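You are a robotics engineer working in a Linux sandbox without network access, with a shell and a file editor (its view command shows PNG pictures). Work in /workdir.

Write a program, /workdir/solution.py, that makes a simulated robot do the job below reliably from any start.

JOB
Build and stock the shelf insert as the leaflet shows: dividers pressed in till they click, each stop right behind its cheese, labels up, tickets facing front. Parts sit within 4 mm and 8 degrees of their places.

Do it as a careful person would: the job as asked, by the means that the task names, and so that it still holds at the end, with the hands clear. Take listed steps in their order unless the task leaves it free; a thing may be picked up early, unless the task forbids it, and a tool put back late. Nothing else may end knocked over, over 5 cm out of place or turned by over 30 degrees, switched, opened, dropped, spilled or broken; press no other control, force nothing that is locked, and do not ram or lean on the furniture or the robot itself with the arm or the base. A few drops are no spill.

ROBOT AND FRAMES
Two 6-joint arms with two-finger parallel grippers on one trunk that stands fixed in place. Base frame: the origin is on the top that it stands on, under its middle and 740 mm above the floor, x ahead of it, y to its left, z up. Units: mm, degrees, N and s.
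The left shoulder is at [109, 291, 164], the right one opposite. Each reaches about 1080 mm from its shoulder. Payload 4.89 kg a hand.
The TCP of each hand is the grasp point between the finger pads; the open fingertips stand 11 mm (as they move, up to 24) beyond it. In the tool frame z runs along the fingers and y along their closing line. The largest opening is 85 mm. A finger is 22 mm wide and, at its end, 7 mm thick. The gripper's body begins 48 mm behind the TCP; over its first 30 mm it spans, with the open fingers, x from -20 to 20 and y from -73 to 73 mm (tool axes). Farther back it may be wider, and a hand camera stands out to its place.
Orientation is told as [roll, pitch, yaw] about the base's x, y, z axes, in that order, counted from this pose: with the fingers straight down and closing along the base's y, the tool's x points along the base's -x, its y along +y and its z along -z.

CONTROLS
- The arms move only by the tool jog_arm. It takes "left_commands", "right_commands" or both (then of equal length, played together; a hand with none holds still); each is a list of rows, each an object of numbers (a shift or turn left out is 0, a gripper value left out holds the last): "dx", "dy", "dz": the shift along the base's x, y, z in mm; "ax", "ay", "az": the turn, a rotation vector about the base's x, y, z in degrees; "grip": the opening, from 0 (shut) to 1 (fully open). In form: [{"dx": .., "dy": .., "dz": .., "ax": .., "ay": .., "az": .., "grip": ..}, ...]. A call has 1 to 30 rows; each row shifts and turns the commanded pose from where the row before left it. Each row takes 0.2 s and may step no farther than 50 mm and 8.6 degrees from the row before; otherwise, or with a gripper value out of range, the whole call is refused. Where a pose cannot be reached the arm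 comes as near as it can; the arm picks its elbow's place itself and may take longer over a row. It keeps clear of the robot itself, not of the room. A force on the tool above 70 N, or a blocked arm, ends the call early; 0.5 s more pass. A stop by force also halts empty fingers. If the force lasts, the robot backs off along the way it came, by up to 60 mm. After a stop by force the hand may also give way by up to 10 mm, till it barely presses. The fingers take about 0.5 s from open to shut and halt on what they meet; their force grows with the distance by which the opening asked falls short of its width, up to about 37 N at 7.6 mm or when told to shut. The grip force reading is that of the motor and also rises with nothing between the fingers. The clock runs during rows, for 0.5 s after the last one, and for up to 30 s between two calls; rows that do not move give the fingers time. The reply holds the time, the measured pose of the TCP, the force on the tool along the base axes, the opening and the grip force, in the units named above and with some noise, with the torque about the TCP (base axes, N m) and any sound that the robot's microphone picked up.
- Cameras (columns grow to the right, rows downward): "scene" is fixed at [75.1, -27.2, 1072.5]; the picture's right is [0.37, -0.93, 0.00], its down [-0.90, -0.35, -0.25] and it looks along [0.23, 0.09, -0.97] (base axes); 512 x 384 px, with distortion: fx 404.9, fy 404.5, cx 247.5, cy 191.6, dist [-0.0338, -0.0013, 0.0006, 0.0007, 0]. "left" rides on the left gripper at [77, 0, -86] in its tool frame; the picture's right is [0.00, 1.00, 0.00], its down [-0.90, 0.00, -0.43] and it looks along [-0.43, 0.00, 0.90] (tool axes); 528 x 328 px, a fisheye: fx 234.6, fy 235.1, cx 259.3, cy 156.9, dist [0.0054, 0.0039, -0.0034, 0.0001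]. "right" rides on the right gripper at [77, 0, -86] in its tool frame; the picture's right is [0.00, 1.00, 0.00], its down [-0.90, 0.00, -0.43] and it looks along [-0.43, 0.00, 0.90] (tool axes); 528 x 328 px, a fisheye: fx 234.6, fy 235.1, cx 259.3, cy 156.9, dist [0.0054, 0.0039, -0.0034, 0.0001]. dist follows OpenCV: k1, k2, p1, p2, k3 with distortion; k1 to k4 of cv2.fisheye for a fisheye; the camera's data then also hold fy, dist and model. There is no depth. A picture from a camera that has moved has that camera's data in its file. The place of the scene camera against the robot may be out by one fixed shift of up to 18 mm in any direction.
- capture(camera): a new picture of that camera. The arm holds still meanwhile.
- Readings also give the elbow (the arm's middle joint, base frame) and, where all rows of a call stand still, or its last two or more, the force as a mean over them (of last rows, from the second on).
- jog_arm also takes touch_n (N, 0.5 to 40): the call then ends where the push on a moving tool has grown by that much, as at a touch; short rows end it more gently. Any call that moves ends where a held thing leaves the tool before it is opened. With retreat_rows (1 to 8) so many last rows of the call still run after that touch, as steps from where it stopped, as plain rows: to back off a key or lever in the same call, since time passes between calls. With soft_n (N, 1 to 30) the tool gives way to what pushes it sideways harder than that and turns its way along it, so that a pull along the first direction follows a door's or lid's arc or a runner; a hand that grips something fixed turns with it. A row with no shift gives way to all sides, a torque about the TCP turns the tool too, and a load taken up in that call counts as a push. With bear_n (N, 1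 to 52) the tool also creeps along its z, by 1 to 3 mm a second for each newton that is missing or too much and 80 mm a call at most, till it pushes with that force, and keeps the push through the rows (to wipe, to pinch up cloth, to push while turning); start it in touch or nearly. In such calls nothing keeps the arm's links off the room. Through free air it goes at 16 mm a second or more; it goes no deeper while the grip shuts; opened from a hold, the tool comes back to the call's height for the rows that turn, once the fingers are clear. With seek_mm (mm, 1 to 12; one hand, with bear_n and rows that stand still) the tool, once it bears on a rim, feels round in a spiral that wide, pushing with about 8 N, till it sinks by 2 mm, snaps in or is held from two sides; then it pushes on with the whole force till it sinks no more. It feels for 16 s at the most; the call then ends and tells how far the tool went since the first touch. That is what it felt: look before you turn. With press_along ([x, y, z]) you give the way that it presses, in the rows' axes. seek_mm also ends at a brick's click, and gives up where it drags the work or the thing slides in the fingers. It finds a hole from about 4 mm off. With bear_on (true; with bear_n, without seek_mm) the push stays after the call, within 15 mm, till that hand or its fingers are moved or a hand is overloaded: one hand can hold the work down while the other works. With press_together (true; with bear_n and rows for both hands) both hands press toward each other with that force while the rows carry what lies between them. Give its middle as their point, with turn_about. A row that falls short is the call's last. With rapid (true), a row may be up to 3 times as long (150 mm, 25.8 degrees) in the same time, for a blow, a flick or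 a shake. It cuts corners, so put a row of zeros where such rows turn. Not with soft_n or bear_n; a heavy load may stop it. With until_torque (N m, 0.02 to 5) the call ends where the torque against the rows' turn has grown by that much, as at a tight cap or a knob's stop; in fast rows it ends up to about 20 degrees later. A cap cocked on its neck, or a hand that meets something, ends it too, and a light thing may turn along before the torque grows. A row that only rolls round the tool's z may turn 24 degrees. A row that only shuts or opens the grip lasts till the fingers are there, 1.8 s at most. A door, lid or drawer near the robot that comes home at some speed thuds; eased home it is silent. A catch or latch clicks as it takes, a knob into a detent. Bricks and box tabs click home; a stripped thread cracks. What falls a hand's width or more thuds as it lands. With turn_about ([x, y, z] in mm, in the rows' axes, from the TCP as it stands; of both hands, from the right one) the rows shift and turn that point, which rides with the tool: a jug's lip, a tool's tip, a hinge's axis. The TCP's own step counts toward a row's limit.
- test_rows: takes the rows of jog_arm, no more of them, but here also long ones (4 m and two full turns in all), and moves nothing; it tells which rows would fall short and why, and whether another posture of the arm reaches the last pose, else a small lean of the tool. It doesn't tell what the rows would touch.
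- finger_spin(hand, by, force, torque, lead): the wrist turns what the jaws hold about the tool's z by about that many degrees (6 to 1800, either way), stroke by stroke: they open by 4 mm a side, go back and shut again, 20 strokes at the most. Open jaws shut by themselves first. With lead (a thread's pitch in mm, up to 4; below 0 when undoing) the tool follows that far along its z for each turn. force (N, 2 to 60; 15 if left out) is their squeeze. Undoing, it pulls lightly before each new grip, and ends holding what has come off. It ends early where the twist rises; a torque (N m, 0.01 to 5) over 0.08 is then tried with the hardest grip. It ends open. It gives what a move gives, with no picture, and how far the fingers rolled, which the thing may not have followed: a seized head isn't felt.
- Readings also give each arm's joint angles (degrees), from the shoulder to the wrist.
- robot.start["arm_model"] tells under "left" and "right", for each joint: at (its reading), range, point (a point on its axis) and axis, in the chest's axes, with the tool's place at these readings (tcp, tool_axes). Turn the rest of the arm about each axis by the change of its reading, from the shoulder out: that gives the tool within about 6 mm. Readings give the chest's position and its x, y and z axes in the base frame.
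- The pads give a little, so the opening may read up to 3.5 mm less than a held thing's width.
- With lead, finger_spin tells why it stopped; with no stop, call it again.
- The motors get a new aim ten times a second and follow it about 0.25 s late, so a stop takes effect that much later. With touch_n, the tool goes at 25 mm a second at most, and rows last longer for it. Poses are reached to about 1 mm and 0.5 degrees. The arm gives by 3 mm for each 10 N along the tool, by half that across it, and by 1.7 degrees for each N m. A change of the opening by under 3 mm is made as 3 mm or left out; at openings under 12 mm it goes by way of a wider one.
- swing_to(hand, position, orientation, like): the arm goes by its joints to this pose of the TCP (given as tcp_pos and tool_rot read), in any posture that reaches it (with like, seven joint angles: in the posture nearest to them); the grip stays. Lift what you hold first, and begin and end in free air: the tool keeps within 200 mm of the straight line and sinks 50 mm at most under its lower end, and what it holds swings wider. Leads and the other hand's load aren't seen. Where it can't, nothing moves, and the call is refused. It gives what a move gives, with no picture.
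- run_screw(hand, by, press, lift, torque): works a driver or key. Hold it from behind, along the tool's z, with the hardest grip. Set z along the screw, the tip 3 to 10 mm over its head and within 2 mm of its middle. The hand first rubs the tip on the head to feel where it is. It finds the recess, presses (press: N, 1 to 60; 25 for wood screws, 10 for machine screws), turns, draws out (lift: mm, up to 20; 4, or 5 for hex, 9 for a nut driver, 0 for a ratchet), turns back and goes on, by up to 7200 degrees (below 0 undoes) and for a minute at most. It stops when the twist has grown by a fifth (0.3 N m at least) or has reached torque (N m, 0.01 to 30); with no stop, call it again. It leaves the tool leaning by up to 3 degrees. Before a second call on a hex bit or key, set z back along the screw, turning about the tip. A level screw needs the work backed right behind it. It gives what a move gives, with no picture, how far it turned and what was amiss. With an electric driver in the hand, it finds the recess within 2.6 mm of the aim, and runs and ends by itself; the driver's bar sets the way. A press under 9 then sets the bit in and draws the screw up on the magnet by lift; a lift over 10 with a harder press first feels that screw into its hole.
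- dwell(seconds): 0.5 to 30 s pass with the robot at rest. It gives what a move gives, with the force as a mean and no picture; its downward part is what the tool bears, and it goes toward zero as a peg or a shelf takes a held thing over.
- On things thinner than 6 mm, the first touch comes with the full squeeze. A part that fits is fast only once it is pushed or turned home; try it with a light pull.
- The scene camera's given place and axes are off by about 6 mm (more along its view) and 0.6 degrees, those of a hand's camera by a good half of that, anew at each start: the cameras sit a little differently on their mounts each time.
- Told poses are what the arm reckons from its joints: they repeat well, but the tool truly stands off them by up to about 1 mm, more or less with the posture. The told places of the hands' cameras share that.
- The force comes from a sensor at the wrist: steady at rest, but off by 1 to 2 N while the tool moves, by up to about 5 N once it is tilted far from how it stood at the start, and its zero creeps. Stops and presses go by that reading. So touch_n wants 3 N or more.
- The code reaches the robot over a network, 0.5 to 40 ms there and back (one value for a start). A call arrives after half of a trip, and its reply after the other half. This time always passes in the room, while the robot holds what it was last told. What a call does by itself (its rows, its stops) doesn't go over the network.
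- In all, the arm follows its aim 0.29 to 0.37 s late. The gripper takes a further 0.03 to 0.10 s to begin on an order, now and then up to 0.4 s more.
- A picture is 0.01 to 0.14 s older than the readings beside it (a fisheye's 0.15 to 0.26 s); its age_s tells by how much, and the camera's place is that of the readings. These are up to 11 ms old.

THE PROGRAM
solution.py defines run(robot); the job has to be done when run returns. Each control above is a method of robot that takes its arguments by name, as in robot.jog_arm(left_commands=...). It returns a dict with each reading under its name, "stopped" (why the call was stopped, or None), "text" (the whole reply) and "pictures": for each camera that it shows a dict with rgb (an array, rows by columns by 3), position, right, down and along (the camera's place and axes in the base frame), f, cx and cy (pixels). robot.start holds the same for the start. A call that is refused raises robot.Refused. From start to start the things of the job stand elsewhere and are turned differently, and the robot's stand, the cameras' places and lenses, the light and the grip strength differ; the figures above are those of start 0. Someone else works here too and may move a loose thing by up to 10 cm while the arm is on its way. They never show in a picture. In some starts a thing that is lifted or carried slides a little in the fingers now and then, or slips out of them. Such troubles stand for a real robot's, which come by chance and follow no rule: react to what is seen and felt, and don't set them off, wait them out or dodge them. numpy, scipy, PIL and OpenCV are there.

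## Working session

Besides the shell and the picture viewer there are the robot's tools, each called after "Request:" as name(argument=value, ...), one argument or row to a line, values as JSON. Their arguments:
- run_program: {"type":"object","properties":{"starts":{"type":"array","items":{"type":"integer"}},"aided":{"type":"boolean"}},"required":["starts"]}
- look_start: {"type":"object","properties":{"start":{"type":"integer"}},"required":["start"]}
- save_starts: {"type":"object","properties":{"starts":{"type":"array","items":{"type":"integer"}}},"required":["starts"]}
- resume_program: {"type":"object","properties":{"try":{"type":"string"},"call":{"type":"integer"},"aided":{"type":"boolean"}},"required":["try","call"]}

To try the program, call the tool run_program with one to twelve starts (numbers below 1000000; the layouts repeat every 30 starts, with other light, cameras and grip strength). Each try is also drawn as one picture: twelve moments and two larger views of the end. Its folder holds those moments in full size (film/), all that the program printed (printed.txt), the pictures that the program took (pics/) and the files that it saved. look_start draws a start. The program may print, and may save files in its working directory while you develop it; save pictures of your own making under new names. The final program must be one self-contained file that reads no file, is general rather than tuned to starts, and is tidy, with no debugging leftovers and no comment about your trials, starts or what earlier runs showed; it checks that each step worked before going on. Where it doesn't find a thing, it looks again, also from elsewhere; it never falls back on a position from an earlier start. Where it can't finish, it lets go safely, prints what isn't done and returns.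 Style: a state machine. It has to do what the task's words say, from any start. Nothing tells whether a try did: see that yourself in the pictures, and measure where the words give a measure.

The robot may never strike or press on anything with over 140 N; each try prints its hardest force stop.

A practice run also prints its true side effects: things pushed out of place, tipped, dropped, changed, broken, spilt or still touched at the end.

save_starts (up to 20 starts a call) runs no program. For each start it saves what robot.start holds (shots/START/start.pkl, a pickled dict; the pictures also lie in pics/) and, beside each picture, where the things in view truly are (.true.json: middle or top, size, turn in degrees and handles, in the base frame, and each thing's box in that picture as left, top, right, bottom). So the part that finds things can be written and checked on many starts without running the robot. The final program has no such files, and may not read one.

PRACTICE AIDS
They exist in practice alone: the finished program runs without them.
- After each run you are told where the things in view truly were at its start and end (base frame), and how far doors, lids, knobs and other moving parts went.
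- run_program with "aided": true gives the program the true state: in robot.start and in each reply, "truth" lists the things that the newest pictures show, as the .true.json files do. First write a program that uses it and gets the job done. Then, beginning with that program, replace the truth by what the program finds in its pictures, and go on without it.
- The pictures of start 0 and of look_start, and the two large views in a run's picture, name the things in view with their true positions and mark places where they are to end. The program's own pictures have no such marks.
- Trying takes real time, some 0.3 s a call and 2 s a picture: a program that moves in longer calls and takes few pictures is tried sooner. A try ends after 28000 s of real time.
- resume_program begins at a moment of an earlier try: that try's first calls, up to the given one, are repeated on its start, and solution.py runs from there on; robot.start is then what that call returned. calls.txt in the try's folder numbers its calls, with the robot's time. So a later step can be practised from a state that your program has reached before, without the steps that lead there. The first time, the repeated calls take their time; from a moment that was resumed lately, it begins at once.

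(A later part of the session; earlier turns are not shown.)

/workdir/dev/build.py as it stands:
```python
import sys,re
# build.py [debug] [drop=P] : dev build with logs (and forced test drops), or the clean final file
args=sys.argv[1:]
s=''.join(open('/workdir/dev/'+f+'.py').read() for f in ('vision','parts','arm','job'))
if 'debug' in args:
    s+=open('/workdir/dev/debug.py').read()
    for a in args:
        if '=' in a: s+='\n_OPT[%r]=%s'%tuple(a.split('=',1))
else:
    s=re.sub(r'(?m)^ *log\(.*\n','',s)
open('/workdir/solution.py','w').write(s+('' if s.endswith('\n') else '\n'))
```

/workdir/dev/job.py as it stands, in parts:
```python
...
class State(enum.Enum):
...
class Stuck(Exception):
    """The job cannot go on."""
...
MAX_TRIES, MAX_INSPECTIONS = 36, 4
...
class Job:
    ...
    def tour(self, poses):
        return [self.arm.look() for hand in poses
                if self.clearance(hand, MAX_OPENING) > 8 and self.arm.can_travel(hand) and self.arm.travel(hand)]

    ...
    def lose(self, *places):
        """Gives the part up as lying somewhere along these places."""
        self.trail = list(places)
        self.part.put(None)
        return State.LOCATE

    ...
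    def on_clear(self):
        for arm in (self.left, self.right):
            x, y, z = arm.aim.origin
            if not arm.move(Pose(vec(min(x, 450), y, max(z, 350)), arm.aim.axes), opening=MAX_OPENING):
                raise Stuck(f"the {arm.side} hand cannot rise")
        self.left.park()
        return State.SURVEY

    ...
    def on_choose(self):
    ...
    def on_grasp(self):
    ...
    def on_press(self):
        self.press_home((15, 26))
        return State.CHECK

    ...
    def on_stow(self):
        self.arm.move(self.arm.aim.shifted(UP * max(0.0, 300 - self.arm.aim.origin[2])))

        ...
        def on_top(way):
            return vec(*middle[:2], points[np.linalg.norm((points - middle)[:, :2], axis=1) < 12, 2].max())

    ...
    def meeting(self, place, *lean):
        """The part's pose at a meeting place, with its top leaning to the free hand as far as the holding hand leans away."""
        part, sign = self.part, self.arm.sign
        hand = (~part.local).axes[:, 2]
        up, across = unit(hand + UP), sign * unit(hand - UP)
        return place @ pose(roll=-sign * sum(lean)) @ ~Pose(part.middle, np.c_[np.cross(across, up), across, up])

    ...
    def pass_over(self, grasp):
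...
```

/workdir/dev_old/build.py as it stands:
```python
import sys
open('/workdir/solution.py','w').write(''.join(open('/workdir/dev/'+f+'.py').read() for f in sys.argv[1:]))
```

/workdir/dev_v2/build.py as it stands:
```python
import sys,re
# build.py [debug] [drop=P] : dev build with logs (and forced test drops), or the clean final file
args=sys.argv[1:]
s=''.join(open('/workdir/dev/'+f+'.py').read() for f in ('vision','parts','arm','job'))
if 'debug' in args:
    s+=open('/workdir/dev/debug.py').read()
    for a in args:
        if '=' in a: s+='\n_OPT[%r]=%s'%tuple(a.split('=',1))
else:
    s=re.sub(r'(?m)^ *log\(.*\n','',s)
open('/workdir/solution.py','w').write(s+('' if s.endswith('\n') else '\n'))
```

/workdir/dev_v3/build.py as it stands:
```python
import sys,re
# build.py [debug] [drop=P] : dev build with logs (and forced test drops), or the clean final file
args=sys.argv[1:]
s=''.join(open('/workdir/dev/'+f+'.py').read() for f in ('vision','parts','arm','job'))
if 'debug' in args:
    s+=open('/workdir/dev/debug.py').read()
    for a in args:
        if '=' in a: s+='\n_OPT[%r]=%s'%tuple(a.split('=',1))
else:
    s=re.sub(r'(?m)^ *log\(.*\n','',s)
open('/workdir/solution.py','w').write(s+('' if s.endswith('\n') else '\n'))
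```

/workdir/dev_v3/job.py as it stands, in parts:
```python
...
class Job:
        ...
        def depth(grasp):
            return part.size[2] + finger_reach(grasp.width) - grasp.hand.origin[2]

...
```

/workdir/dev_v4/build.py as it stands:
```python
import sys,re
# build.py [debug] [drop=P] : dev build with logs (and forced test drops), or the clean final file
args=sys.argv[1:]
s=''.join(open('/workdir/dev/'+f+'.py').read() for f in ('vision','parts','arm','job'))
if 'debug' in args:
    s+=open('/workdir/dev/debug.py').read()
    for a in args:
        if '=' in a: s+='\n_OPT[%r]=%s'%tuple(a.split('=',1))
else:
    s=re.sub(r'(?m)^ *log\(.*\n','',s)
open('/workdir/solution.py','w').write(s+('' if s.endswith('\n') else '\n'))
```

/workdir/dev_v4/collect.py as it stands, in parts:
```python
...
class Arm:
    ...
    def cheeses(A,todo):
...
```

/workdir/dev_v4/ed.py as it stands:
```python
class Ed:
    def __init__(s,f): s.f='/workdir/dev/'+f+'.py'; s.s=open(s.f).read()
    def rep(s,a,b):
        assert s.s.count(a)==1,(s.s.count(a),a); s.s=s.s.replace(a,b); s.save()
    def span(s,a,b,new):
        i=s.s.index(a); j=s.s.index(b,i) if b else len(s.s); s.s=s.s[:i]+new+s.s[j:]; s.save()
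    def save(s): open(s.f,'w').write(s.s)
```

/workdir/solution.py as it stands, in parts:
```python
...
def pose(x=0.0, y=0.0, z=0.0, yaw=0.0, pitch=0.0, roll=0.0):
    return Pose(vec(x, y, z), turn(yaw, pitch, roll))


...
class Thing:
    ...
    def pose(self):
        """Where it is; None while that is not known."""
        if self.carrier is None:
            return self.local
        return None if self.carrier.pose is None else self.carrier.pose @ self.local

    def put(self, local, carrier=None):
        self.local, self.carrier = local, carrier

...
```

View /workdir/tmp/v.png

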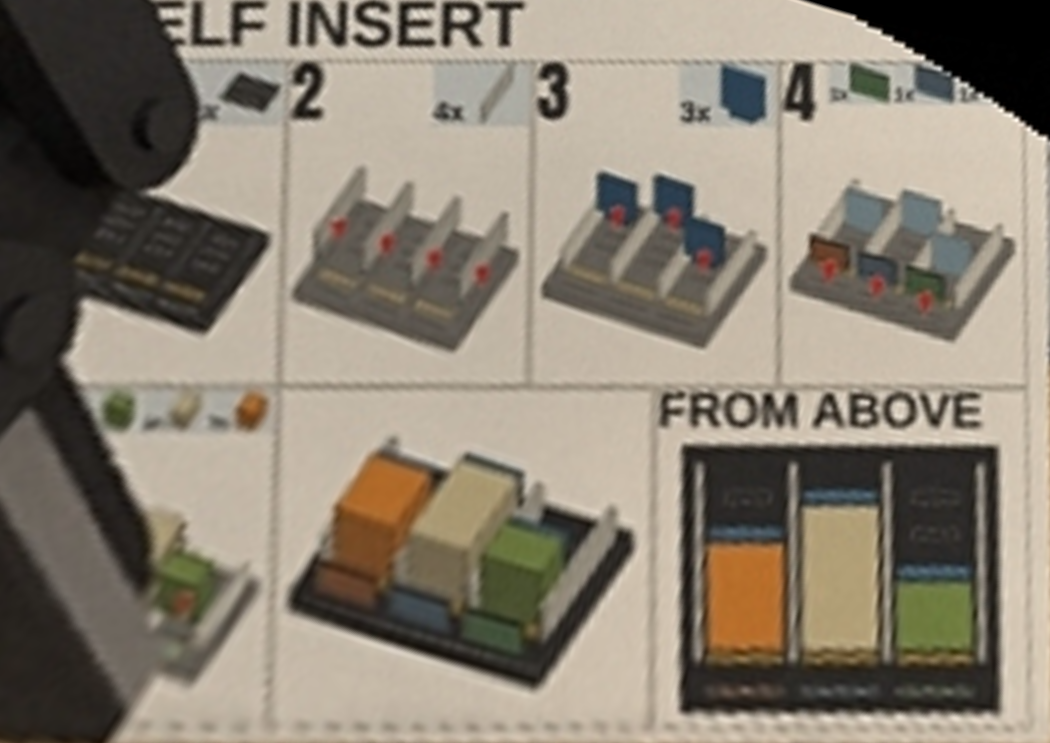

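```bash
cd /workdir; n=$(grep -n "^## tamp" runs/021_start33/log.txt | head -1 | cut -d: -f1); sed -n "$((n-42)),$((n+22))p" runs/021_start33/log.txt | grep -v "^   look" | cut -c1-210
```

```text
verify divider [1.4 0.3 -0.5|0.1 -0.1 0.7] 0.9 586
## choose divider cpu 24
## approach divider cpu 24
plan divider left [258.1 104.2 51.9|-5.7 0.0 0.0] steps 0 cost 0.0 width 3.8 [0.0 0.0 45.9|0.0 0.0 0.0]
   jog l 17  [258.4 105.0 121.4|-5.2 0.3 0.1] w 20.3 0.1 F [0.0, -0.5, 0.4] t 179.8 
   jog l 3  [258.8 104.1 121.4|-5.2 0.3 0.1] w 20.3 0.1 F [0.4, -0.3, 0.2] t 181.0 
   jog l 3 {'touch_n': 10} [258.8 104.1 121.4|-5.2 0.3 0.1] w 20.3 0.0 F [0.0, -0.2, 0.2] t 182.2 
refit divider rack [-0.4 0.1 0.0|0.0 0.0 0.0] 0.98 436
   jog l 3 {'touch_n': 10} [257.6 104.5 88.2|-5.2 0.3 0.1] w 20.3 0.1 F [0.0, -0.7, 0.0] t 184.7 
refit divider rack [0.1 0.1 0.0|-0.1 0.0 0.0] 0.85 453
## grasp divider cpu 24
   jog l 4 {'touch_n': 8} [257.3 104.3 52.1|-5.7 0.3 0.1] w 20.3 0.0 F [-0.1, -0.3, -0.1] t 187.4 
   jog l 3  [257.3 104.3 52.2|-5.7 0.3 0.1] w 4.0 31.2 F [0.2, -0.3, -0.6] t 188.8 
take True 4.0
   jog l 3  [257.5 104.6 67.1|-5.7 0.3 0.1] w 4.0 31.1 F [-0.2, -0.2, -0.9] t 190.0 
   jog l 4  [257.4 104.1 142.1|-5.7 0.3 0.1] w 4.0 30.8 F [-0.2, -0.2, -0.6] t 191.4 
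## carry divider cpu 24
   jog l 10  [354.3 -172.8 141.5|0.5 0.3 0.3] w 4.0 31.2 F [-0.3, -0.3, -0.2] t 194.1 
   jog l 3  [355.2 -172.2 113.6|0.5 0.3 0.3] w 0.0 28.4 F [-0.2, -0.3, -0.3] t 195.3 stopped in row 3 (left hand): the held thing left the tool; the commanded pose is now the measured one
REAL SLIP divider
## locate divider cpu 24
   jog l 3  [355.1 -172.3 129.7|0.5 0.3 0.3] w 0.0 27.8 F [0.1, -0.6, -0.5] t 196.5 
   jog l 3  [355.1 -172.2 129.6|0.5 0.3 0.3] w 85.1 0.0 F [0.0, -0.6, -0.4] t 198.3 
guess divider [ 355.2 -172.2  113.6]
   jog l 28  [384.1 -175.6 179.0|172.8 0.2 0.2] w 85.1 0.1 F [0.4, -0.5, -0.3] t 204.6 
   jog l 15  [358.5 -141.8 179.0|-97.0 -0.2 0.1] w 85.1 0.0 F [0.2, -0.8, 0.2] t 208.3 
   jog l 15  [324.8 -168.0 178.8|-7.1 -0.1 0.1] w 85.1 0.0 F [-0.2, 0.0, -0.1] t 212.0 
   jog l 15  [351.5 -201.8 180.2|83.0 0.0 0.0] w 85.1 0.1 F [0.1, 0.0, 0.0] t 215.7 
refit deck [-0.3 0.3 0.0|-0.1 0.0 0.0] 0.86 4903
refit divider rack [0.3 -0.1 0.0|0.1 0.0 0.0] 0.91 887
refit tag rack [-0.5 0.1 0.0|0.2 0.0 0.0] 0.88 1715
refit pesto [-0.0 0.5 0.0|-0.2 0.0 0.0] 0.87 349
refit havarti [-0.1 0.3 0.0|-0.2 0.0 0.0] 0.95 525
refit colby [0.2 0.0 0.0|-0.2 0.0 0.0] 0.71 434
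verify divider [0.2 0.3 0.9|-0.1 -0.1 0.2] 0.91 718
## choose divider cpu 26
## tamp divider cpu 26
   jog l 27  [354.2 -172.2 148.4|-89.9 0.0 -0.2] w 0.0 28.2 F [-0.3, -0.1, -0.2] t 223.1 
   jog l 3  [355.3 -172.1 147.4|-89.9 0.0 -0.2] w 0.0 28.1 F [-0.3, -0.1, -0.2] t 224.3 
refit deck [0.1 -0.1 0.0|-0.0 0.0 0.0] 0.94 962
   jog l 5 {'touch_n': 5} [355.6 -172.2 78.0|-89.9 0.0 -0.2] w 0.0 24.4 F [0.0, -0.3, 1.0] t 228.2 stopped in row 4 (left hand): the force on the tool changed by as much as was asked; the commanded pose now lie
   jog l 4 {'bear_n': 15} [355.4 -172.2 76.8|-89.9 -0.2 -0.1] w 0.0 24.6 F [-0.8, -0.3, 13.2] t 229.6 heard: snap
pressed 1 [0.0 0.0 0.0|0.0 0.0 0.0]
## check divider cpu 26
   jog l 3  [355.2 -172.1 77.2|-89.9 -0.2 -0.1] w 13.7 0.0 F [-0.9, -0.8, 1.3] t 231.5 
   jog l 3  [355.3 -171.5 105.9|-89.9 -0.2 -0.1] w 14.1 0.0 F [0.3, -0.2, 0.1] t 232.7 
   jog l 3  [355.2 -171.1 119.2|-89.9 -0.2 -0.1] w 14.1 0.1 F [-0.4, -0.6, -0.2] t 233.9 
   jog l 15  [325.5 -172.2 129.7|0.1 0.0 -0.2] w 14.1 0.1 F [0.2, -0.1, 0.1] t 237.6 
   jog l 25  [382.9 -161.8 129.9|-160.1 0.0 -0.1] w 14.1 0.1 F [-0.1, -0.3, -0.1] t 243.3 
refit deck [-0.0 -0.2 0.0|0.1 0.0 0.0] 0.93 2083
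verify divider [-0.8 -0.6 -2.4|-0.1 0.5 -0.4] 0.99 295
## choose divider cpu 26
## approach divider cpu 26
plan divider left [261.9 142.1 51.9|-5.6 0.0 0.0] steps 0 cost 0.0 width 3.8 [0.0 0.0 45.9|0.0 0.0 0.0]
   jog l 25  [261.5 142.0 122.1|-5.6 0.5 0.0] w 20.7 0.0 F [0.1, -0.1, 0.0] t 249.3 
   jog l 3  [261.5 142.0 122.1|-5.6 0.5 0.0] w 20.7 0.1 F [0.5, 0.1, -0.1] t 250.5 
```

```bash
cd /workdir; python3 dev/lg.py 021_start26 LOCATE 900; echo; python3 dev/lg.py 021_start47 'NUDGE' 1200; echo; python3 dev/lg.py 021_start32 '^12' 1500
```

```text
4 stop: plan L [520 2 73|-95] s0 w6.0 FORCED DROP 
   LOCATE guess [482 -62 204] #0 loc [466 -65 2|-111 0 -90] 0.93 730 c0.96 m0.594
5 stop: plan L [498 -78 15|-111] s2 w68.0 
   PUT_ASIDE aside [458 312 2|-111 0 -90] [490 300 17|-111] at -0 
   LOCATE guess [489 300 3] #1 loc [458 313 2|-111 0 -90] 0.93 764 c0.95 m0.46
12 pesto: plan L [189 -458 65|-126 -30] s1 w53.0 
   LOCATE guess [178 -474 30] #2 loc [153 -565 57|61 -1 -180] 0.55 580 c0.52 m0.276 guess [178 -474 30] #3 loc [155 -563 59|61 0 -180] 0.91 601 c0.88 m0.456
13 pesto: plan R [148 -575 44|-119 45] s2 w53.0 
   PUT_ASIDE aside [438 -509 22|106 90] [434 -494 36|106 -45] at -0 
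   LOCATE guess [430 -480 22] #4 loc [413 -418 22|-75 90] 0.8 985 c0.96 m0.519
14 pesto: plan R [425 -461 36|-75 45] s1 w53.0 
   PUT_ASIDE aside [430 -480 0|60] [422 -493 45|60 -45] at 0 
   LOCATE guess [430 -480 30] #5 loc [430 -481 0|59] 0.79 1237 c0.96 m0.576

1 divider: 
   NUDGE drag [275 40 43|-105] [-37 10 0] 
   LOCATE guess [238 49 11] #1 loc [265 68 2|0 0 90] 0.94 817 c0.96 m0.58

12 havarti ticket: plan L [434 90 52|-85] s0 w3.0 FORCED DROP 
   LOCATE guess [421 59 183] ver [1 -1 0|2 -1] 0.21 363 #3 loc [430 132 18|27 0 90] 0.95 542 c0.96 m0.0
```

```bash
cd /workdir/dev; python3 - <<'E'
from ed import Ed
e=Ed('vision')
e.rep("import contextlib\n",'''"""Builds and stocks the shelf insert in the leaflet's steps: dividers, stops, tickets, cheeses.

Every thing is modelled as a few boxes and found by fitting their edges to the hand cameras' pictures. A state
machine (Job) takes one part after the other, feels it into its place and looks whether it sits there. A part that
has slipped or been moved is searched for, taken anew and, if need be, turned over or passed to the other hand.
Units are mm, degrees and N.
"""
import contextlib
''')
e=Ed('job')
e.rep('''        """The part's pose at a meeting place, with its top leaning to the free hand as far as the holding hand leans away."""
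''','''        """The part's pose at a meeting place: its top leans to the free hand as far as the holding hand leans away."""
''')
e.rep("""    def meeting(self, place, *lean):
""","""    def meeting(self, place, lean=0.0):
""")
e.rep("roll=-sign * sum(lean)","roll=-sign * lean")
e.rep("""        part, arm = self.part, self.arm
        place, height = self.deck.pose @ part.target, 65.0
        lowest = part.depth(self.grasp) - 3""","""        place, height = self.deck.pose @ self.part.target, 65.0
        lowest = self.part.depth(self.grasp) - 3""")
e.rep("""        if self.part is None or self.inspections > MAX_INSPECTIONS:
            return State.STOW
        return self.lose(self.part.pose.origin)
""","""        if self.part is None:
            return State.STOW
        if self.inspections > MAX_INSPECTIONS:
            self.part.put(None)
            raise Stuck(f"the {self.part.name} does not show in its place")
        return self.lose(self.part.pose.origin)
""")
e.rep("def on_top(way):","def on_top(_):")
e.rep("""        except (Stuck, self.robot.Refused) as trouble:
""","""        except self.troubles as trouble:
""")
e.rep("""        with contextlib.suppress(Stuck, self.robot.Refused):
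""","""        with contextlib.suppress(*self.troubles):
""")
e.rep("""        with contextlib.suppress(self.robot.Refused):
""","""        with contextlib.suppress(*self.troubles):
""")
e.rep("""class Job:
    def __init__(self, robot):
        self.robot = robot
""",'''class Job:
    """The state machine: each on_<state> method does its state's work, checks it and returns the next state."""

    def __init__(self, robot):
        self.troubles = (Stuck, robot.Refused, ValueError)
''')
e.rep("""        self.views, self.tries, self.inspections = [], Counter(), 0
        self.part, self.grasp, self.second_go = None, None, False
        self.trail, self.nudged, self.misses, self.in_the_way, self.fast = [], [], [], [], set()
""","""        self.views, self.tries, self.inspections = [], Counter(), 0
        self.part, self.grasp, self.second_go = None, None, False
        self.fast = set()  # the dividers that are pressed home
        self.trail = []  # the places along which the part may have fallen
        self.misses, self.nudged = [], []  # the grasps that have failed, and the nudges that were tried
        self.in_the_way = []  # the parts to be put aside before the job goes on
""")
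e.rep("""    def on_clear(self):
""",'''    def on_clear(self):
        """Takes both hands up and away from the table's things."""
''')
e.rep("""    def on_choose(self):
""",'''    def on_choose(self):
        """Picks the first part that is not in yet."""
''')
e.rep("""    def on_grasp(self):
""",'''    def on_grasp(self):
        """Closes the fingers on the part and lifts it."""
''')
e.rep("""    def on_press(self):
""",'''    def on_press(self):
        """Presses the held divider home; one that gives no click is tamped later."""
''')
e.rep("""    def on_stow(self):
""",'''    def on_stow(self):
        """Lifts the hand clear, which ends the job."""
''')
e.rep("""    def pass_over(self, grasp):
""",'''    def pass_over(self, grasp):
        """The free hand takes the plate, and both cameras show how it then sits in the fingers."""
''')
e.rep("""    def tour(self, poses):
""",'''    def tour(self, poses):
        """Pictures from those of the poses that the hand can safely reach."""
''')
e=Ed('debug')
e.rep("int(self.robot.start[","int(self.left.robot.start[")
E
grep -n "self.robot" job.py; cd ..; python3 dev/build.py; awk 'length>120{print FILENAME": "FNR": "length}' solution.py; python3 -c "import ast;ast.parse(open('/workdir/solution.py').read())"; grep -n "log(\|print(\|open(" solution.py; wc -l solution.py; sed -n '/^def run/,$p' solution.py | cat -A | tail -4
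```

```text
280:        r, g, b = np.moveaxis(np.log(rgb + 12), -1, 0)
1018:            print("Stopped:", trouble)
1021:        print("Not done: " + ", ".join(missing) if missing else "The shelf insert is built and stocked.")
1721 solution.py
def run(robot):$
    Job(robot).run()$
```

Request:
run_program(
  starts=[49,50,51,52,53,54,57,58,59,60,61,64],
  aided=false,
)

```text
start 49: the program ran to its end; ended at 905 s after 528 calls; force stops 0; side effects: none; picture: runs/022_start49/film.png
truly, at the start (base frame, mm): lane stop middle [510.0, 222.0, 40.0], turned -121.0 degrees; colby ticket middle [430.0, 190.0, 27.0], turned -121.0 degrees; colby block middle [137.0, -271.0, 30.0], turned -4.0 degrees; lane stop middle [475.0, 163.0, 40.0], turned -121.0 degrees; havarti ticket middle [396.0, 132.0, 27.0], turned -121.0 degrees; havarti block middle [319.0, -259.0, 30.0], turned -11.0 degrees; lane stop middle [440.0, 105.0, 40.0], turned -121.0 degrees; pesto jack ticket middle [465.0, 248.0, 27.0], turned -121.0 degrees; pesto jack block middle [454.0, -166.0, 30.0], turned -42.0 degrees; lane divider middle [173.0, 186.0, 29.0], turned -81.0 degrees; lane divider middle [179.0, 148.0, 29.0], turned -81.0 degrees; lane divider middle [185.0, 111.0, 29.0], turned -81.0 degrees; lane divider middle [191.0, 73.0, 29.0], turned -81.0 degrees; shelf insert leaflet middle [629.0, -209.0, 133.0], turned -89.0 degrees; tag rack middle [453.0, 177.0, 9.0], turned -121.0 degrees; shelf deck middle [294.0, -90.0, 13.0], turned -90.0 degrees
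truly, at the end (base frame, mm): lane stop middle [324.0, -26.0, 41.0], turned -90.0 degrees; colby ticket middle [221.0, -27.0, 28.0], turned -90.0 degrees; colby block middle [282.0, -29.0, 48.0], turned 0.0 degrees; lane stop middle [349.0, -91.0, 41.0], turned -90.0 degrees; havarti ticket middle [220.0, -91.0, 28.0], turned -90.0 degrees; havarti block middle [296.0, -91.0, 48.0], turned 0.0 degrees; lane stop middle [299.0, -155.0, 41.0], turned -90.0 degrees; pesto jack ticket middle [220.0, -154.0, 28.0], turned -90.0 degrees; pesto jack block middle [270.0, -155.0, 48.0], turned -1.0 degrees; lane divider middle [306.0, 6.0, 30.0], turned -90.0 degrees; lane divider middle [306.0, -58.0, 30.0], turned -90.0 degrees; lane divider middle [306.0, -122.0, 30.0], turned -90.0 degrees; lane divider middle [305.0, -186.0, 30.0], turned -90.0 degrees; shelf deck middle [295.0, -90.0, 13.0], turned -90.0 degrees; divider rack middle [182.0, 129.0, 8.0], turned -81.0 degrees; shelf insert leaflet middle [629.0, -209.0, 133.0], turned -89.0 degrees
The shelf insert is built and stocked.

start 50: the program ran to its end; ended at 711 s after 423 calls; force stops 0; side effects: none; picture: runs/022_start50/film.png
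truly, at the start (base frame, mm): lane stop middle [466.0, 224.0, 40.0], turned -79.0 degrees; colby ticket middle [427.0, 147.0, 27.0], turned -79.0 degrees; colby block middle [426.0, -435.0, 30.0], turned -87.0 degrees; lane stop middle [479.0, 157.0, 40.0], turned -79.0 degrees; havarti ticket middle [440.0, 80.0, 27.0], turned -79.0 degrees; havarti block middle [379.0, -294.0, 30.0], turned -2.0 degrees; lane stop middle [491.0, 90.0, 40.0], turned -79.0 degrees; pesto jack ticket middle [415.0, 214.0, 27.0], turned -79.0 degrees; pesto jack block middle [496.0, -187.0, 30.0], turned 128.0 degrees; lane divider middle [291.0, 221.0, 29.0], turned -104.0 degrees; lane divider middle [282.0, 184.0, 29.0], turned -104.0 degrees; lane divider middle [273.0, 147.0, 29.0], turned -104.0 degrees; lane divider middle [264.0, 110.0, 29.0], turned -104.0 degrees; shelf insert leaflet middle [666.0, -196.0, 133.0], turned -87.0 degrees; shelf deck middle [344.0, -90.0, 13.0], turned -90.0 degrees; tag rack middle [453.0, 152.0, 9.0], turned -79.0 degrees
truly, at the end (base frame, mm): lane stop middle [373.0, -27.0, 41.0], turned -90.0 degrees; colby ticket middle [270.0, -28.0, 28.0], turned -90.0 degrees; colby block middle [331.0, -27.0, 48.0], turned 0.0 degrees; lane stop middle [398.0, -92.0, 41.0], turned -90.0 degrees; havarti ticket middle [271.0, -92.0, 28.0], turned -90.0 degrees; havarti block middle [344.0, -90.0, 48.0], turned 0.0 degrees; lane stop middle [348.0, -155.0, 41.0], turned -90.0 degrees; pesto jack ticket middle [270.0, -156.0, 28.0], turned -90.0 degrees; pesto jack block middle [320.0, -155.0, 48.0], turned -180.0 degrees; lane divider middle [355.0, 5.0, 30.0], turned -90.0 degrees; lane divider middle [355.0, -59.0, 30.0], turned -90.0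 degrees; lane divider middle [355.0, -123.0, 30.0], turned -90.0 degrees; lane divider middle [355.0, -187.0, 30.0], turned -90.0 degrees; shelf deck middle [344.0, -91.0, 13.0], turned -90.0 degrees; divider rack middle [278.0, 167.0, 8.0], turned -104.0 degrees; tag rack middle [456.0, 152.0, 9.0], turned -79.0 degrees
The shelf insert is built and stocked.

start 51: the program ran to its end; ended at 698 s after 416 calls; force stops 0; side effects: none; picture: runs/022_start51/film.png
truly, at the start (base frame, mm): lane stop middle [443.0, 206.0, 40.0], turned -83.0 degrees; colby ticket middle [400.0, 132.0, 27.0], turned -83.0 degrees; colby block middle [454.0, -365.0, 30.0], turned 1.0 degrees; lane stop middle [451.0, 138.0, 40.0], turned -83.0 degrees; havarti ticket middle [408.0, 64.0, 27.0], turned -83.0 degrees; havarti block middle [377.0, -441.0, 30.0], turned -3.0 degrees; lane stop middle [460.0, 71.0, 40.0], turned -83.0 degrees; pesto jack ticket middle [391.0, 199.0, 27.0], turned -83.0 degrees; pesto jack block middle [479.0, -245.0, 30.0], turned -24.0 degrees; lane divider middle [225.0, 168.0, 29.0], turned -64.0 degrees; lane divider middle [241.0, 134.0, 29.0], turned -64.0 degrees; lane divider middle [258.0, 100.0, 29.0], turned -64.0 degrees; lane divider middle [275.0, 66.0, 29.0], turned -64.0 degrees; shelf insert leaflet middle [674.0, -246.0, 133.0], turned -91.0 degrees; shelf deck middle [344.0, -140.0, 13.0], turned -90.0 degrees; tag rack middle [426.0, 135.0, 9.0], turned -83.0 degrees
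truly, at the end (base frame, mm): lane stop middle [373.0, -75.0, 41.0], turned -90.0 degrees; colby ticket middle [269.0, -76.0, 28.0], turned -90.0 degrees; colby block middle [332.0, -76.0, 48.0], turned 0.0 degrees; lane stop middle [398.0, -140.0, 41.0], turned -90.0 degrees; havarti ticket middle [270.0, -140.0, 28.0], turned -90.0 degrees; havarti block middle [345.0, -140.0, 48.0], turned 0.0 degrees; lane stop middle [349.0, -204.0, 41.0], turned -90.0 degrees; pesto jack ticket middle [270.0, -204.0, 28.0], turned -90.0 degrees; pesto jack block middle [319.0, -204.0, 48.0], turned 0.0 degrees; lane divider middle [355.0, -44.0, 30.0], turned -90.0 degrees; lane divider middle [355.0, -108.0, 30.0], turned -90.0 degrees; lane divider middle [355.0, -172.0, 30.0], turned -90.0 degrees; lane divider middle [355.0, -236.0, 30.0], turned -90.0 degrees; shelf deck middle [344.0, -140.0, 13.0], turned -90.0 degrees; divider rack middle [250.0, 117.0, 8.0], turned -64.0 degrees; shelf insert leaflet middle [674.0, -246.0, 133.0], turned -91.0 degrees
The shelf insert is built and stocked.

start 52: the program ran to its end; ended at 994 s after 550 calls; force stops 0; side effects: none; picture: runs/022_start52/film.png
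truly, at the start (base frame, mm): lane stop middle [479.0, 271.0, 40.0], turned -72.0 degrees; colby ticket middle [451.0, 190.0, 27.0], turned -72.0 degrees; colby block middle [262.0, -273.0, 30.0], turned -34.0 degrees; lane stop middle [500.0, 206.0, 40.0], turned -72.0 degrees; havarti ticket middle [472.0, 126.0, 27.0], turned -72.0 degrees; havarti block middle [214.0, -422.0, 30.0], turned -13.0 degrees; lane stop middle [521.0, 142.0, 40.0], turned -72.0 degrees; pesto jack ticket middle [430.0, 255.0, 27.0], turned -72.0 degrees; pesto jack block middle [440.0, -495.0, 30.0], turned 149.0 degrees; lane divider middle [286.0, 179.0, 29.0], turned -81.0 degrees; lane divider middle [291.0, 142.0, 29.0], turned -81.0 degrees; lane divider middle [297.0, 104.0, 29.0], turned -81.0 degrees; lane divider middle [303.0, 67.0, 29.0], turned -81.0 degrees; shelf insert leaflet middle [637.0, -197.0, 133.0], turned -85.0 degrees; tag rack middle [475.0, 198.0, 9.0], turned -72.0 degrees
truly, at the end (base frame, mm): lane stop middle [374.0, -29.0, 41.0], turned -90.0 degrees; colby ticket middle [271.0, -29.0, 28.0], turned -90.0 degrees; colby block middle [331.0, -28.0, 48.0], turned 0.0 degrees; lane stop middle [398.0, -93.0, 41.0], turned -90.0 degrees; havarti ticket middle [270.0, -93.0, 28.0], turned -90.0 degrees; havarti block middle [345.0, -93.0, 48.0], turned -180.0 degrees; lane stop middle [349.0, -157.0, 41.0], turned -90.0 degrees; pesto jack ticket middle [270.0, -157.0, 28.0], turned -90.0 degrees; pesto jack block middle [320.0, -157.0, 48.0], turned -180.0 degrees; lane divider middle [355.0, 4.0, 30.0], turned -90.0 degrees; lane divider middle [356.0, -60.0, 30.0], turned -90.0 degrees; lane divider middle [356.0, -124.0, 30.0], turned -90.0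 degrees; lane divider middle [356.0, -188.0, 30.0], turned -89.0 degrees; shelf deck middle [345.0, -92.0, 13.0], turned -90.0 degrees; divider rack middle [295.0, 126.0, 8.0], turned -79.0 degrees; shelf insert leaflet middle [637.0, -197.0, 133.0], turned -85.0 degrees
The shelf insert is built and stocked.

start 53: the program ran to its end; ended at 698 s after 410 calls; force stops 0; side effects: none; picture: runs/022_start53/film.png
truly, at the start (base frame, mm): lane stop middle [525.0, 143.0, 40.0], turned -93.0 degrees; colby ticket middle [469.0, 78.0, 27.0], turned -93.0 degrees; colby block middle [227.0, -406.0, 30.0], turned 10.0 degrees; lane stop middle [521.0, 75.0, 40.0], turned -93.0 degrees; havarti ticket middle [466.0, 10.0, 27.0], turned -93.0 degrees; havarti block middle [500.0, -188.0, 30.0], turned -56.0 degrees; lane stop middle [517.0, 7.0, 40.0], turned -93.0 degrees; pesto jack ticket middle [473.0, 145.0, 27.0], turned -93.0 degrees; pesto jack block middle [446.0, -298.0, 30.0], turned -130.0 degrees; lane divider middle [314.0, 193.0, 29.0], turned -99.0 degrees; lane divider middle [309.0, 155.0, 29.0], turned -99.0 degrees; lane divider middle [303.0, 117.0, 29.0], turned -99.0 degrees; lane divider middle [298.0, 80.0, 29.0], turned -99.0 degrees; shelf insert leaflet middle [675.0, -189.0, 133.0], turned -91.0 degrees; tag rack middle [495.0, 76.0, 9.0], turned -93.0 degrees; shelf deck middle [344.0, -140.0, 13.0], turned -90.0 degrees
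truly, at the end (base frame, mm): lane stop middle [373.0, -75.0, 41.0], turned -90.0 degrees; colby ticket middle [270.0, -76.0, 28.0], turned -90.0 degrees; colby block middle [332.0, -76.0, 48.0], turned 180.0 degrees; lane stop middle [399.0, -140.0, 41.0], turned -90.0 degrees; havarti ticket middle [270.0, -140.0, 28.0], turned -90.0 degrees; havarti block middle [346.0, -140.0, 48.0], turned 0.0 degrees; lane stop middle [349.0, -204.0, 41.0], turned -90.0 degrees; pesto jack ticket middle [272.0, -204.0, 28.0], turned -90.0 degrees; pesto jack block middle [321.0, -203.0, 48.0], turned -180.0 degrees; lane divider middle [355.0, -44.0, 30.0], turned -90.0 degrees; lane divider middle [355.0, -108.0, 30.0], turned -90.0 degrees; lane divider middle [356.0, -172.0, 30.0], turned -90.0 degrees; lane divider middle [356.0, -236.0, 30.0], turned -90.0 degrees; shelf deck middle [344.0, -140.0, 13.0], turned -90.0 degrees; shelf insert leaflet middle [675.0, -189.0, 133.0], turned -91.0 degrees; tag rack middle [494.0, 76.0, 9.0], turned -93.0 degrees
The shelf insert is built and stocked.

start 54: the program ran to its end; ended at 672 s after 399 calls; force stops 0; side effects: none; picture: runs/022_start54/film.png
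truly, at the start (base frame, mm): lane stop middle [543.0, 184.0, 40.0], turned -120.0 degrees; colby ticket middle [464.0, 151.0, 27.0], turned -120.0 degrees; colby block middle [400.0, -481.0, 30.0], turned -25.0 degrees; lane stop middle [509.0, 125.0, 40.0], turned -120.0 degrees; havarti ticket middle [430.0, 92.0, 27.0], turned -120.0 degrees; havarti block middle [484.0, -329.0, 30.0], turned 125.0 degrees; lane stop middle [475.0, 66.0, 40.0], turned -120.0 degrees; pesto jack ticket middle [498.0, 210.0, 27.0], turned -120.0 degrees; pesto jack block middle [172.0, -268.0, 30.0], turned 128.0 degrees; lane divider middle [246.0, 180.0, 29.0], turned -86.0 degrees; lane divider middle [249.0, 142.0, 29.0], turned -86.0 degrees; lane divider middle [252.0, 104.0, 29.0], turned -86.0 degrees; lane divider middle [254.0, 66.0, 29.0], turned -86.0 degrees; shelf insert leaflet middle [672.0, -240.0, 133.0], turned -91.0 degrees; shelf deck middle [344.0, -140.0, 13.0], turned -90.0 degrees; tag rack middle [486.0, 138.0, 9.0], turned -120.0 degrees
truly, at the end (base frame, mm): lane stop middle [373.0, -76.0, 41.0], turned -90.0 degrees; colby ticket middle [270.0, -77.0, 28.0], turned -90.0 degrees; colby block middle [332.0, -75.0, 48.0], turned 1.0 degrees; lane stop middle [398.0, -141.0, 41.0], turned -90.0 degrees; havarti ticket middle [270.0, -141.0, 28.0], turned -90.0 degrees; havarti block middle [344.0, -140.0, 48.0], turned 180.0 degrees; lane stop middle [349.0, -204.0, 41.0], turned -90.0 degrees; pesto jack ticket middle [270.0, -204.0, 28.0], turned -90.0 degrees; pesto jack block middle [319.0, -202.0, 48.0], turned 179.0 degrees; lane divider middle [355.0, -44.0, 30.0], turned -90.0 degrees; lane divider middle [355.0, -108.0, 30.0], turned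 -90.0 degrees; lane divider middle [355.0, -172.0, 30.0], turned -90.0 degrees; lane divider middle [355.0, -236.0, 30.0], turned -90.0 degrees; shelf deck middle [344.0, -140.0, 13.0], turned -90.0 degrees; shelf insert leaflet middle [672.0, -240.0, 133.0], turned -91.0 degrees; divider rack middle [250.0, 122.0, 8.0], turned -86.0 degrees
The shelf insert is built and stocked.

start 57: the program ran to its end; ended at 147 s after 64 calls; force stops 0; side effects: none; picture: runs/022_start57/film.png
truly, at the start (base frame, mm): lane stop middle [519.0, 224.0, 40.0], turned -72.0 degrees; colby ticket middle [490.0, 144.0, 27.0], turned -72.0 degrees; colby block middle [279.0, -411.0, 30.0], turned -23.0 degrees; lane stop middle [540.0, 159.0, 40.0], turned -72.0 degrees; havarti ticket middle [511.0, 79.0, 27.0], turned -72.0 degrees; havarti block middle [477.0, -239.0, 30.0], turned 86.0 degrees; lane stop middle [561.0, 95.0, 40.0], turned -72.0 degrees; pesto jack ticket middle [470.0, 209.0, 27.0], turned -72.0 degrees; pesto jack block middle [404.0, -372.0, 30.0], turned 3.0 degrees; lane divider middle [277.0, 141.0, 29.0], turned -55.0 degrees; lane divider middle [299.0, 110.0, 29.0], turned -55.0 degrees; lane divider middle [320.0, 78.0, 29.0], turned -55.0 degrees; lane divider middle [342.0, 47.0, 29.0], turned -55.0 degrees; shelf insert leaflet middle [658.0, -249.0, 133.0], turned -93.0 degrees; shelf deck middle [344.0, -140.0, 13.0], turned -90.0 degrees; tag rack middle [515.0, 152.0, 9.0], turned -72.0 degrees
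truly, at the end (base frame, mm): lane stop middle [519.0, 224.0, 40.0], turned -72.0 degrees; colby ticket middle [490.0, 144.0, 27.0], turned -72.0 degrees; colby block middle [279.0, -411.0, 30.0], turned -23.0 degrees; lane stop middle [540.0, 159.0, 40.0], turned -72.0 degrees; havarti ticket middle [511.0, 79.0, 27.0], turned -72.0 degrees; havarti block middle [477.0, -239.0, 30.0], turned 86.0 degrees; lane stop middle [561.0, 95.0, 40.0], turned -72.0 degrees; pesto jack ticket middle [470.0, 209.0, 27.0], turned -72.0 degrees; pesto jack block middle [404.0, -372.0, 30.0], turned 3.0 degrees; lane divider middle [277.0, 141.0, 29.0], turned -55.0 degrees; lane divider middle [299.0, 110.0, 29.0], turned -55.0 degrees; lane divider middle [320.0, 78.0, 29.0], turned -55.0 degrees; lane divider middle [342.0, 47.0, 29.0], turned -55.0 degrees; divider rack middle [310.0, 94.0, 8.0], turned -55.0 degrees; tag rack middle [515.0, 152.0, 9.0], turned -72.0 degrees; shelf deck middle [344.0, -140.0, 13.0], turned -90.0 degrees
Stopped: not found: leaflet, divider rack, pesto, havarti, colby
Not done: divider, divider, divider, divider, stop, stop, stop, pesto ticket, havarti ticket, colby ticket, pesto, havarti, colby

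start 58: the program ran to its end; ended at 1020 s after 559 calls; force stops 0; side effects: none; picture: runs/022_start58/film.png
truly, at the start (base frame, mm): lane stop middle [482.0, 172.0, 40.0], turned -75.0 degrees; colby ticket middle [450.0, 93.0, 27.0], turned -75.0 degrees; colby block middle [219.0, -415.0, 30.0], turned 179.0 degrees; lane stop middle [500.0, 106.0, 40.0], turned -75.0 degrees; havarti ticket middle [468.0, 27.0, 27.0], turned -75.0 degrees; havarti block middle [481.0, -437.0, 30.0], turned -47.0 degrees; lane stop middle [518.0, 41.0, 40.0], turned -75.0 degrees; pesto jack ticket middle [432.0, 158.0, 27.0], turned -75.0 degrees; pesto jack block middle [497.0, -163.0, 30.0], turned 60.0 degrees; lane divider middle [295.0, 158.0, 29.0], turned -122.0 degrees; lane divider middle [275.0, 126.0, 29.0], turned -122.0 degrees; lane divider middle [254.0, 94.0, 29.0], turned -122.0 degrees; lane divider middle [234.0, 62.0, 29.0], turned -122.0 degrees; shelf insert leaflet middle [681.0, -112.0, 133.0], turned -91.0 degrees; tag rack middle [475.0, 100.0, 9.0], turned -75.0 degrees; shelf deck middle [344.0, -140.0, 13.0], turned -90.0 degrees
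truly, at the end (base frame, mm): lane stop middle [373.0, -75.0, 41.0], turned -90.0 degrees; colby ticket middle [270.0, -76.0, 28.0], turned -90.0 degrees; colby block middle [333.0, -75.0, 48.0], turned -179.0 degrees; lane stop middle [399.0, -140.0, 41.0], turned -90.0 degrees; havarti ticket middle [271.0, -140.0, 28.0], turned -90.0 degrees; havarti block middle [344.0, -140.0, 48.0], turned 0.0 degrees; lane stop middle [348.0, -204.0, 41.0], turned -90.0 degrees; pesto jack ticket middle [270.0, -204.0, 28.0], turned -90.0 degrees; pesto jack block middle [320.0, -204.0, 48.0], turned -1.0 degrees; lane divider middle [355.0, -44.0, 30.0], turned -90.0 degrees; lane divider middle [356.0, -108.0, 30.0], turned -90.0 degrees; lane divider middle [356.0, -172.0, 30.0], turned -90.0 degrees; lane divider middle [356.0, -236.0, 30.0], turned -90.0 degrees; shelf deck middle [345.0, -140.0, 13.0], turned -90.0 degrees; divider rack middle [265.0, 110.0, 8.0], turned -122.0 degrees; shelf insert leaflet middle [681.0, -112.0, 133.0], turned -91.0 degrees
The shelf insert is built and stocked.

start 59: the program ran to its end; ended at 697 s after 411 calls; force stops 0; side effects: none; picture: runs/022_start59/film.png
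truly, at the start (base frame, mm): lane stop middle [385.0, 270.0, 40.0], turned -58.0 degrees; colby ticket middle [377.0, 185.0, 27.0], turned -58.0 degrees; colby block middle [139.0, -227.0, 30.0], turned -12.0 degrees; lane stop middle [421.0, 212.0, 40.0], turned -58.0 degrees; havarti ticket middle [414.0, 127.0, 27.0], turned -58.0 degrees; havarti block middle [352.0, -247.0, 30.0], turned 63.0 degrees; lane stop middle [458.0, 155.0, 40.0], turned -58.0 degrees; pesto jack ticket middle [341.0, 242.0, 27.0], turned -58.0 degrees; pesto jack block middle [249.0, -239.0, 30.0], turned 174.0 degrees; lane divider middle [175.0, 269.0, 29.0], turned -101.0 degrees; lane divider middle [168.0, 231.0, 29.0], turned -101.0 degrees; lane divider middle [160.0, 194.0, 29.0], turned -101.0 degrees; lane divider middle [153.0, 157.0, 29.0], turned -101.0 degrees; tag rack middle [399.0, 198.0, 9.0], turned -58.0 degrees; shelf insert leaflet middle [548.0, -187.0, 133.0], turned -87.0 degrees; shelf deck middle [294.0, -40.0, 13.0], turned -90.0 degrees
truly, at the end (base frame, mm): lane stop middle [323.0, 24.0, 41.0], turned -90.0 degrees; colby ticket middle [219.0, 24.0, 28.0], turned -90.0 degrees; colby block middle [281.0, 24.0, 48.0], turned 0.0 degrees; lane stop middle [347.0, -40.0, 41.0], turned -90.0 degrees; havarti ticket middle [219.0, -40.0, 28.0], turned -90.0 degrees; havarti block middle [294.0, -40.0, 48.0], turned 0.0 degrees; lane stop middle [297.0, -103.0, 41.0], turned -90.0 degrees; pesto jack ticket middle [220.0, -103.0, 28.0], turned -90.0 degrees; pesto jack block middle [268.0, -105.0, 48.0], turned 179.0 degrees; lane divider middle [305.0, 56.0, 30.0], turned -90.0 degrees; lane divider middle [305.0, -8.0, 30.0], turned -90.0 degrees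; lane divider middle [305.0, -72.0, 30.0], turned -90.0 degrees; lane divider middle [305.0, -136.0, 30.0], turned -90.0 degrees; shelf deck middle [294.0, -40.0, 13.0], turned -90.0 degrees; shelf insert leaflet middle [548.0, -187.0, 133.0], turned -87.0 degrees; tag rack middle [398.0, 198.0, 9.0], turned -58.0 degrees
The shelf insert is built and stocked.

start 60: the program ran to its end; ended at 729 s after 499 calls; force stops 0; side effects: none; picture: runs/022_start60/film.png
truly, at the start (base frame, mm): lane stop middle [410.0, 297.0, 40.0], turned -73.0 degrees; colby ticket middle [380.0, 217.0, 27.0], turned -73.0 degrees; colby block middle [259.0, -302.0, 30.0], turned 56.0 degrees; lane stop middle [429.0, 232.0, 40.0], turned -73.0 degrees; havarti ticket middle [399.0, 151.0, 27.0], turned -73.0 degrees; havarti block middle [456.0, -190.0, 30.0], turned 78.0 degrees; lane stop middle [449.0, 166.0, 40.0], turned -73.0 degrees; pesto jack ticket middle [360.0, 282.0, 27.0], turned -73.0 degrees; pesto jack block middle [190.0, -453.0, 30.0], turned 88.0 degrees; lane divider middle [209.0, 219.0, 29.0], turned -76.0 degrees; lane divider middle [218.0, 182.0, 29.0], turned -76.0 degrees; lane divider middle [227.0, 145.0, 29.0], turned -76.0 degrees; lane divider middle [236.0, 108.0, 29.0], turned -76.0 degrees; shelf insert leaflet middle [632.0, -154.0, 133.0], turned -91.0 degrees; tag rack middle [404.0, 224.0, 9.0], turned -73.0 degrees
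truly, at the end (base frame, mm): lane stop middle [323.0, -26.0, 41.0], turned -90.0 degrees; colby ticket middle [219.0, -27.0, 28.0], turned -90.0 degrees; colby block middle [282.0, -26.0, 48.0], turned 1.0 degrees; lane stop middle [348.0, -90.0, 41.0], turned -90.0 degrees; havarti ticket middle [220.0, -90.0, 28.0], turned -89.0 degrees; havarti block middle [295.0, -89.0, 48.0], turned 1.0 degrees; lane stop middle [299.0, -154.0, 41.0], turned -90.0 degrees; pesto jack ticket middle [221.0, -154.0, 28.0], turned -90.0 degrees; pesto jack block middle [270.0, -154.0, 48.0], turned 0.0 degrees; lane divider middle [305.0, 6.0, 30.0], turned -90.0 degrees; lane divider middle [305.0, -58.0, 30.0], turned -90.0 degrees; lane divider middle [305.0, -122.0, 30.0], turned -90.0 degrees; lane divider middle [306.0, -186.0, 30.0], turned -90.0 degrees; shelf deck middle [294.0, -90.0, 13.0], turned -90.0 degrees; divider rack middle [223.0, 164.0, 8.0], turned -76.0 degrees; shelf insert leaflet middle [632.0, -154.0, 133.0], turned -91.0 degrees
The shelf insert is built and stocked.

start 61: the program ran to its end; ended at 689 s after 413 calls; force stops 0; side effects: none; picture: runs/022_start61/film.png
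truly, at the start (base frame, mm): lane stop middle [429.0, 206.0, 40.0], turned -92.0 degrees; colby ticket middle [375.0, 139.0, 27.0], turned -92.0 degrees; colby block middle [435.0, -138.0, 30.0], turned 173.0 degrees; lane stop middle [427.0, 138.0, 40.0], turned -92.0 degrees; havarti ticket middle [373.0, 71.0, 27.0], turned -92.0 degrees; havarti block middle [291.0, -488.0, 30.0], turned -44.0 degrees; lane stop middle [425.0, 70.0, 40.0], turned -92.0 degrees; pesto jack ticket middle [377.0, 207.0, 27.0], turned -92.0 degrees; pesto jack block middle [338.0, -341.0, 30.0], turned -88.0 degrees; lane divider middle [165.0, 173.0, 29.0], turned -56.0 degrees; lane divider middle [186.0, 141.0, 29.0], turned -56.0 degrees; lane divider middle [208.0, 110.0, 29.0], turned -56.0 degrees; lane divider middle [229.0, 79.0, 29.0], turned -56.0 degrees; shelf insert leaflet middle [588.0, -238.0, 133.0], turned -89.0 degrees; shelf deck middle [294.0, -140.0, 13.0], turned -90.0 degrees; tag rack middle [401.0, 139.0, 9.0], turned -92.0 degrees
truly, at the end (base frame, mm): lane stop middle [322.0, -76.0, 41.0], turned -90.0 degrees; colby ticket middle [220.0, -76.0, 28.0], turned -90.0 degrees; colby block middle [281.0, -76.0, 48.0], turned -180.0 degrees; lane stop middle [348.0, -141.0, 41.0], turned -90.0 degrees; havarti ticket middle [220.0, -140.0, 28.0], turned -90.0 degrees; havarti block middle [294.0, -141.0, 48.0], turned 0.0 degrees; lane stop middle [298.0, -204.0, 41.0], turned -90.0 degrees; pesto jack ticket middle [220.0, -204.0, 28.0], turned -90.0 degrees; pesto jack block middle [269.0, -205.0, 48.0], turned 0.0 degrees; lane divider middle [304.0, -44.0, 30.0], turned -90.0 degrees; lane divider middle [305.0, -108.0, 30.0], turned -90.0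 degrees; lane divider middle [305.0, -172.0, 30.0], turned -90.0 degrees; lane divider middle [305.0, -236.0, 30.0], turned -90.0 degrees; shelf deck middle [294.0, -140.0, 13.0], turned -90.0 degrees; shelf insert leaflet middle [588.0, -238.0, 133.0], turned -89.0 degrees; divider rack middle [197.0, 126.0, 8.0], turned -56.0 degrees
The shelf insert is built and stocked.

start 64: the program ran to its end; ended at 1555 s after 832 calls; force stops 0; side effects: none; picture: runs/022_start64/film.png
truly, at the start (base frame, mm): lane stop middle [528.0, 150.0, 40.0], turned -120.0 degrees; colby ticket middle [449.0, 117.0, 27.0], turned -120.0 degrees; colby block middle [193.0, -280.0, 30.0], turned 178.0 degrees; lane stop middle [494.0, 91.0, 40.0], turned -120.0 degrees; havarti ticket middle [415.0, 58.0, 27.0], turned -120.0 degrees; havarti block middle [516.0, -98.0, 30.0], turned -78.0 degrees; lane stop middle [460.0, 32.0, 40.0], turned -120.0 degrees; pesto jack ticket middle [483.0, 176.0, 27.0], turned -120.0 degrees; pesto jack block middle [483.0, -312.0, 30.0], turned -33.0 degrees; lane divider middle [257.0, 187.0, 29.0], turned -81.0 degrees; lane divider middle [263.0, 149.0, 29.0], turned -81.0 degrees; lane divider middle [269.0, 112.0, 29.0], turned -81.0 degrees; lane divider middle [275.0, 74.0, 29.0], turned -81.0 degrees; shelf insert leaflet middle [674.0, -210.0, 133.0], turned -90.0 degrees; shelf deck middle [344.0, -140.0, 13.0], turned -90.0 degrees; tag rack middle [471.0, 104.0, 9.0], turned -120.0 degrees
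truly, at the end (base frame, mm): lane stop middle [373.0, -76.0, 41.0], turned -90.0 degrees; colby ticket middle [270.0, -77.0, 28.0], turned -90.0 degrees; colby block middle [332.0, -73.0, 48.0], turned 180.0 degrees; lane stop middle [398.0, -141.0, 41.0], turned -90.0 degrees; havarti ticket middle [270.0, -141.0, 28.0], turned -90.0 degrees; havarti block middle [341.0, -141.0, 52.0], turned -1.0 degrees; lane stop middle [348.0, -204.0, 41.0], turned -90.0 degrees; pesto jack ticket middle [271.0, -204.0, 28.0], turned -90.0 degrees; pesto jack block middle [322.0, -205.0, 48.0], turned 0.0 degrees; lane divider middle [355.0, -44.0, 30.0], turned -90.0 degrees; lane divider middle [355.0, -108.0, 30.0], turned -90.0 degrees; lane divider middle [355.0, -172.0, 30.0], turned -90.0 degrees; lane divider middle [355.0, -236.0, 30.0], turned -90.0 degrees; shelf deck middle [344.0, -140.0, 13.0], turned -90.0 degrees; shelf insert leaflet middle [674.0, -210.0, 133.0], turned -90.0 degrees; tag rack middle [471.0, 105.0, 9.0], turned -120.0 degrees
Stopped: the havarti could not be put in
Not done: havarti
```

```bash
cd /workdir; cp solution.py tmp/solution_clean_022.py; ls runs/022_start57 runs/022_start57/pics | head -60; head -c 1500 runs/022_start57/calls.txt; python3 dev/build.py debug png=1
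```

```text
runs/022_start57:
calls.txt
film
film.png
pics
printed.txt
solution.py

runs/022_start57/pics:
000_left.json
000_left.png
000_right.json
000_right.png
000_scene.json
000_scene.png
011_right.json
011_right.png
015_right.json
015_right.png
018_right.json
018_right.png
021_right.json
021_right.png
025_right.json
025_right.png
029_right.json
029_right.png
032_right.json
032_right.png
036_right.json
036_right.png
040_right.json
040_right.png
043_right.json
043_right.png
047_right.json
047_right.png
051_right.json
051_right.png
055_right.json
055_right.png
058_right.json
058_right.png
061_right.json
061_right.png
065_right.json
065_right.png
068_right.json
068_right.png
072_right.json
072_right.png
075_right.json
075_right.png
1 1.7 s jog_arm
2 3.3 s jog_arm
3 4.6 s jog_arm
4 6.7 s jog_arm
5 14.2 s jog_arm
6 15.3 s jog_arm
7 15.3 s test_rows
8 19.0 s jog_arm
9 19.0 s capture
10 19.0 s test_rows
11 21.1 s jog_arm
12 21.1 s capture
13 21.1 s test_rows
14 23.2 s jog_arm
15 23.2 s capture
16 23.2 s test_rows
17 25.3 s jog_arm
18 25.3 s capture
19 28.8 s test_rows
20 31.9 s jog_arm
21 31.9 s capture
22 31.9 s test_rows
23 35.8 s jog_arm
24 35.8 s capture
25 35.8 s test_rows
26 39.5 s jog_arm
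27 39.5 s capture
28 53.8 s test_rows
29 57.9 s jog_arm
30 57.9 s capture
31 57.9 s test_rows
32 60.2 s jog_arm
33 60.2 s capture
34 60.2 s test_rows
35 63.1 s jog_arm
36 63.1 s capture
37 63.1 s test_rows
38 65.8 s jog_arm
39 65.8 s capture
40 85.6 s test_rows
41 89.3 s jog_arm
42 89.3 s capture
43 89.3 s test_rows
44 91.4 s jog_arm
45 91.4 s capture
46 91.4 s test_rows
47 93.5 s jog_arm
48 93.5 s capture
49 93.5 s test_rows
50 95.6 s jog_arm
51 95.6 s capture
52 115.2 s test_rows
53 118.6 s jog_arm
54 118.6 s capture
55 118.7 s test_rows
56 120.9 s jog_arm
57 120.9 s capture
58 121.0 s test_rows
59 123.8 s jog_arm
60 123.8 s capture
61 123.9 s test_rows
62 126.5 s jog_arm
63 126.5 s capture
64 147.2 s jog_arm
```

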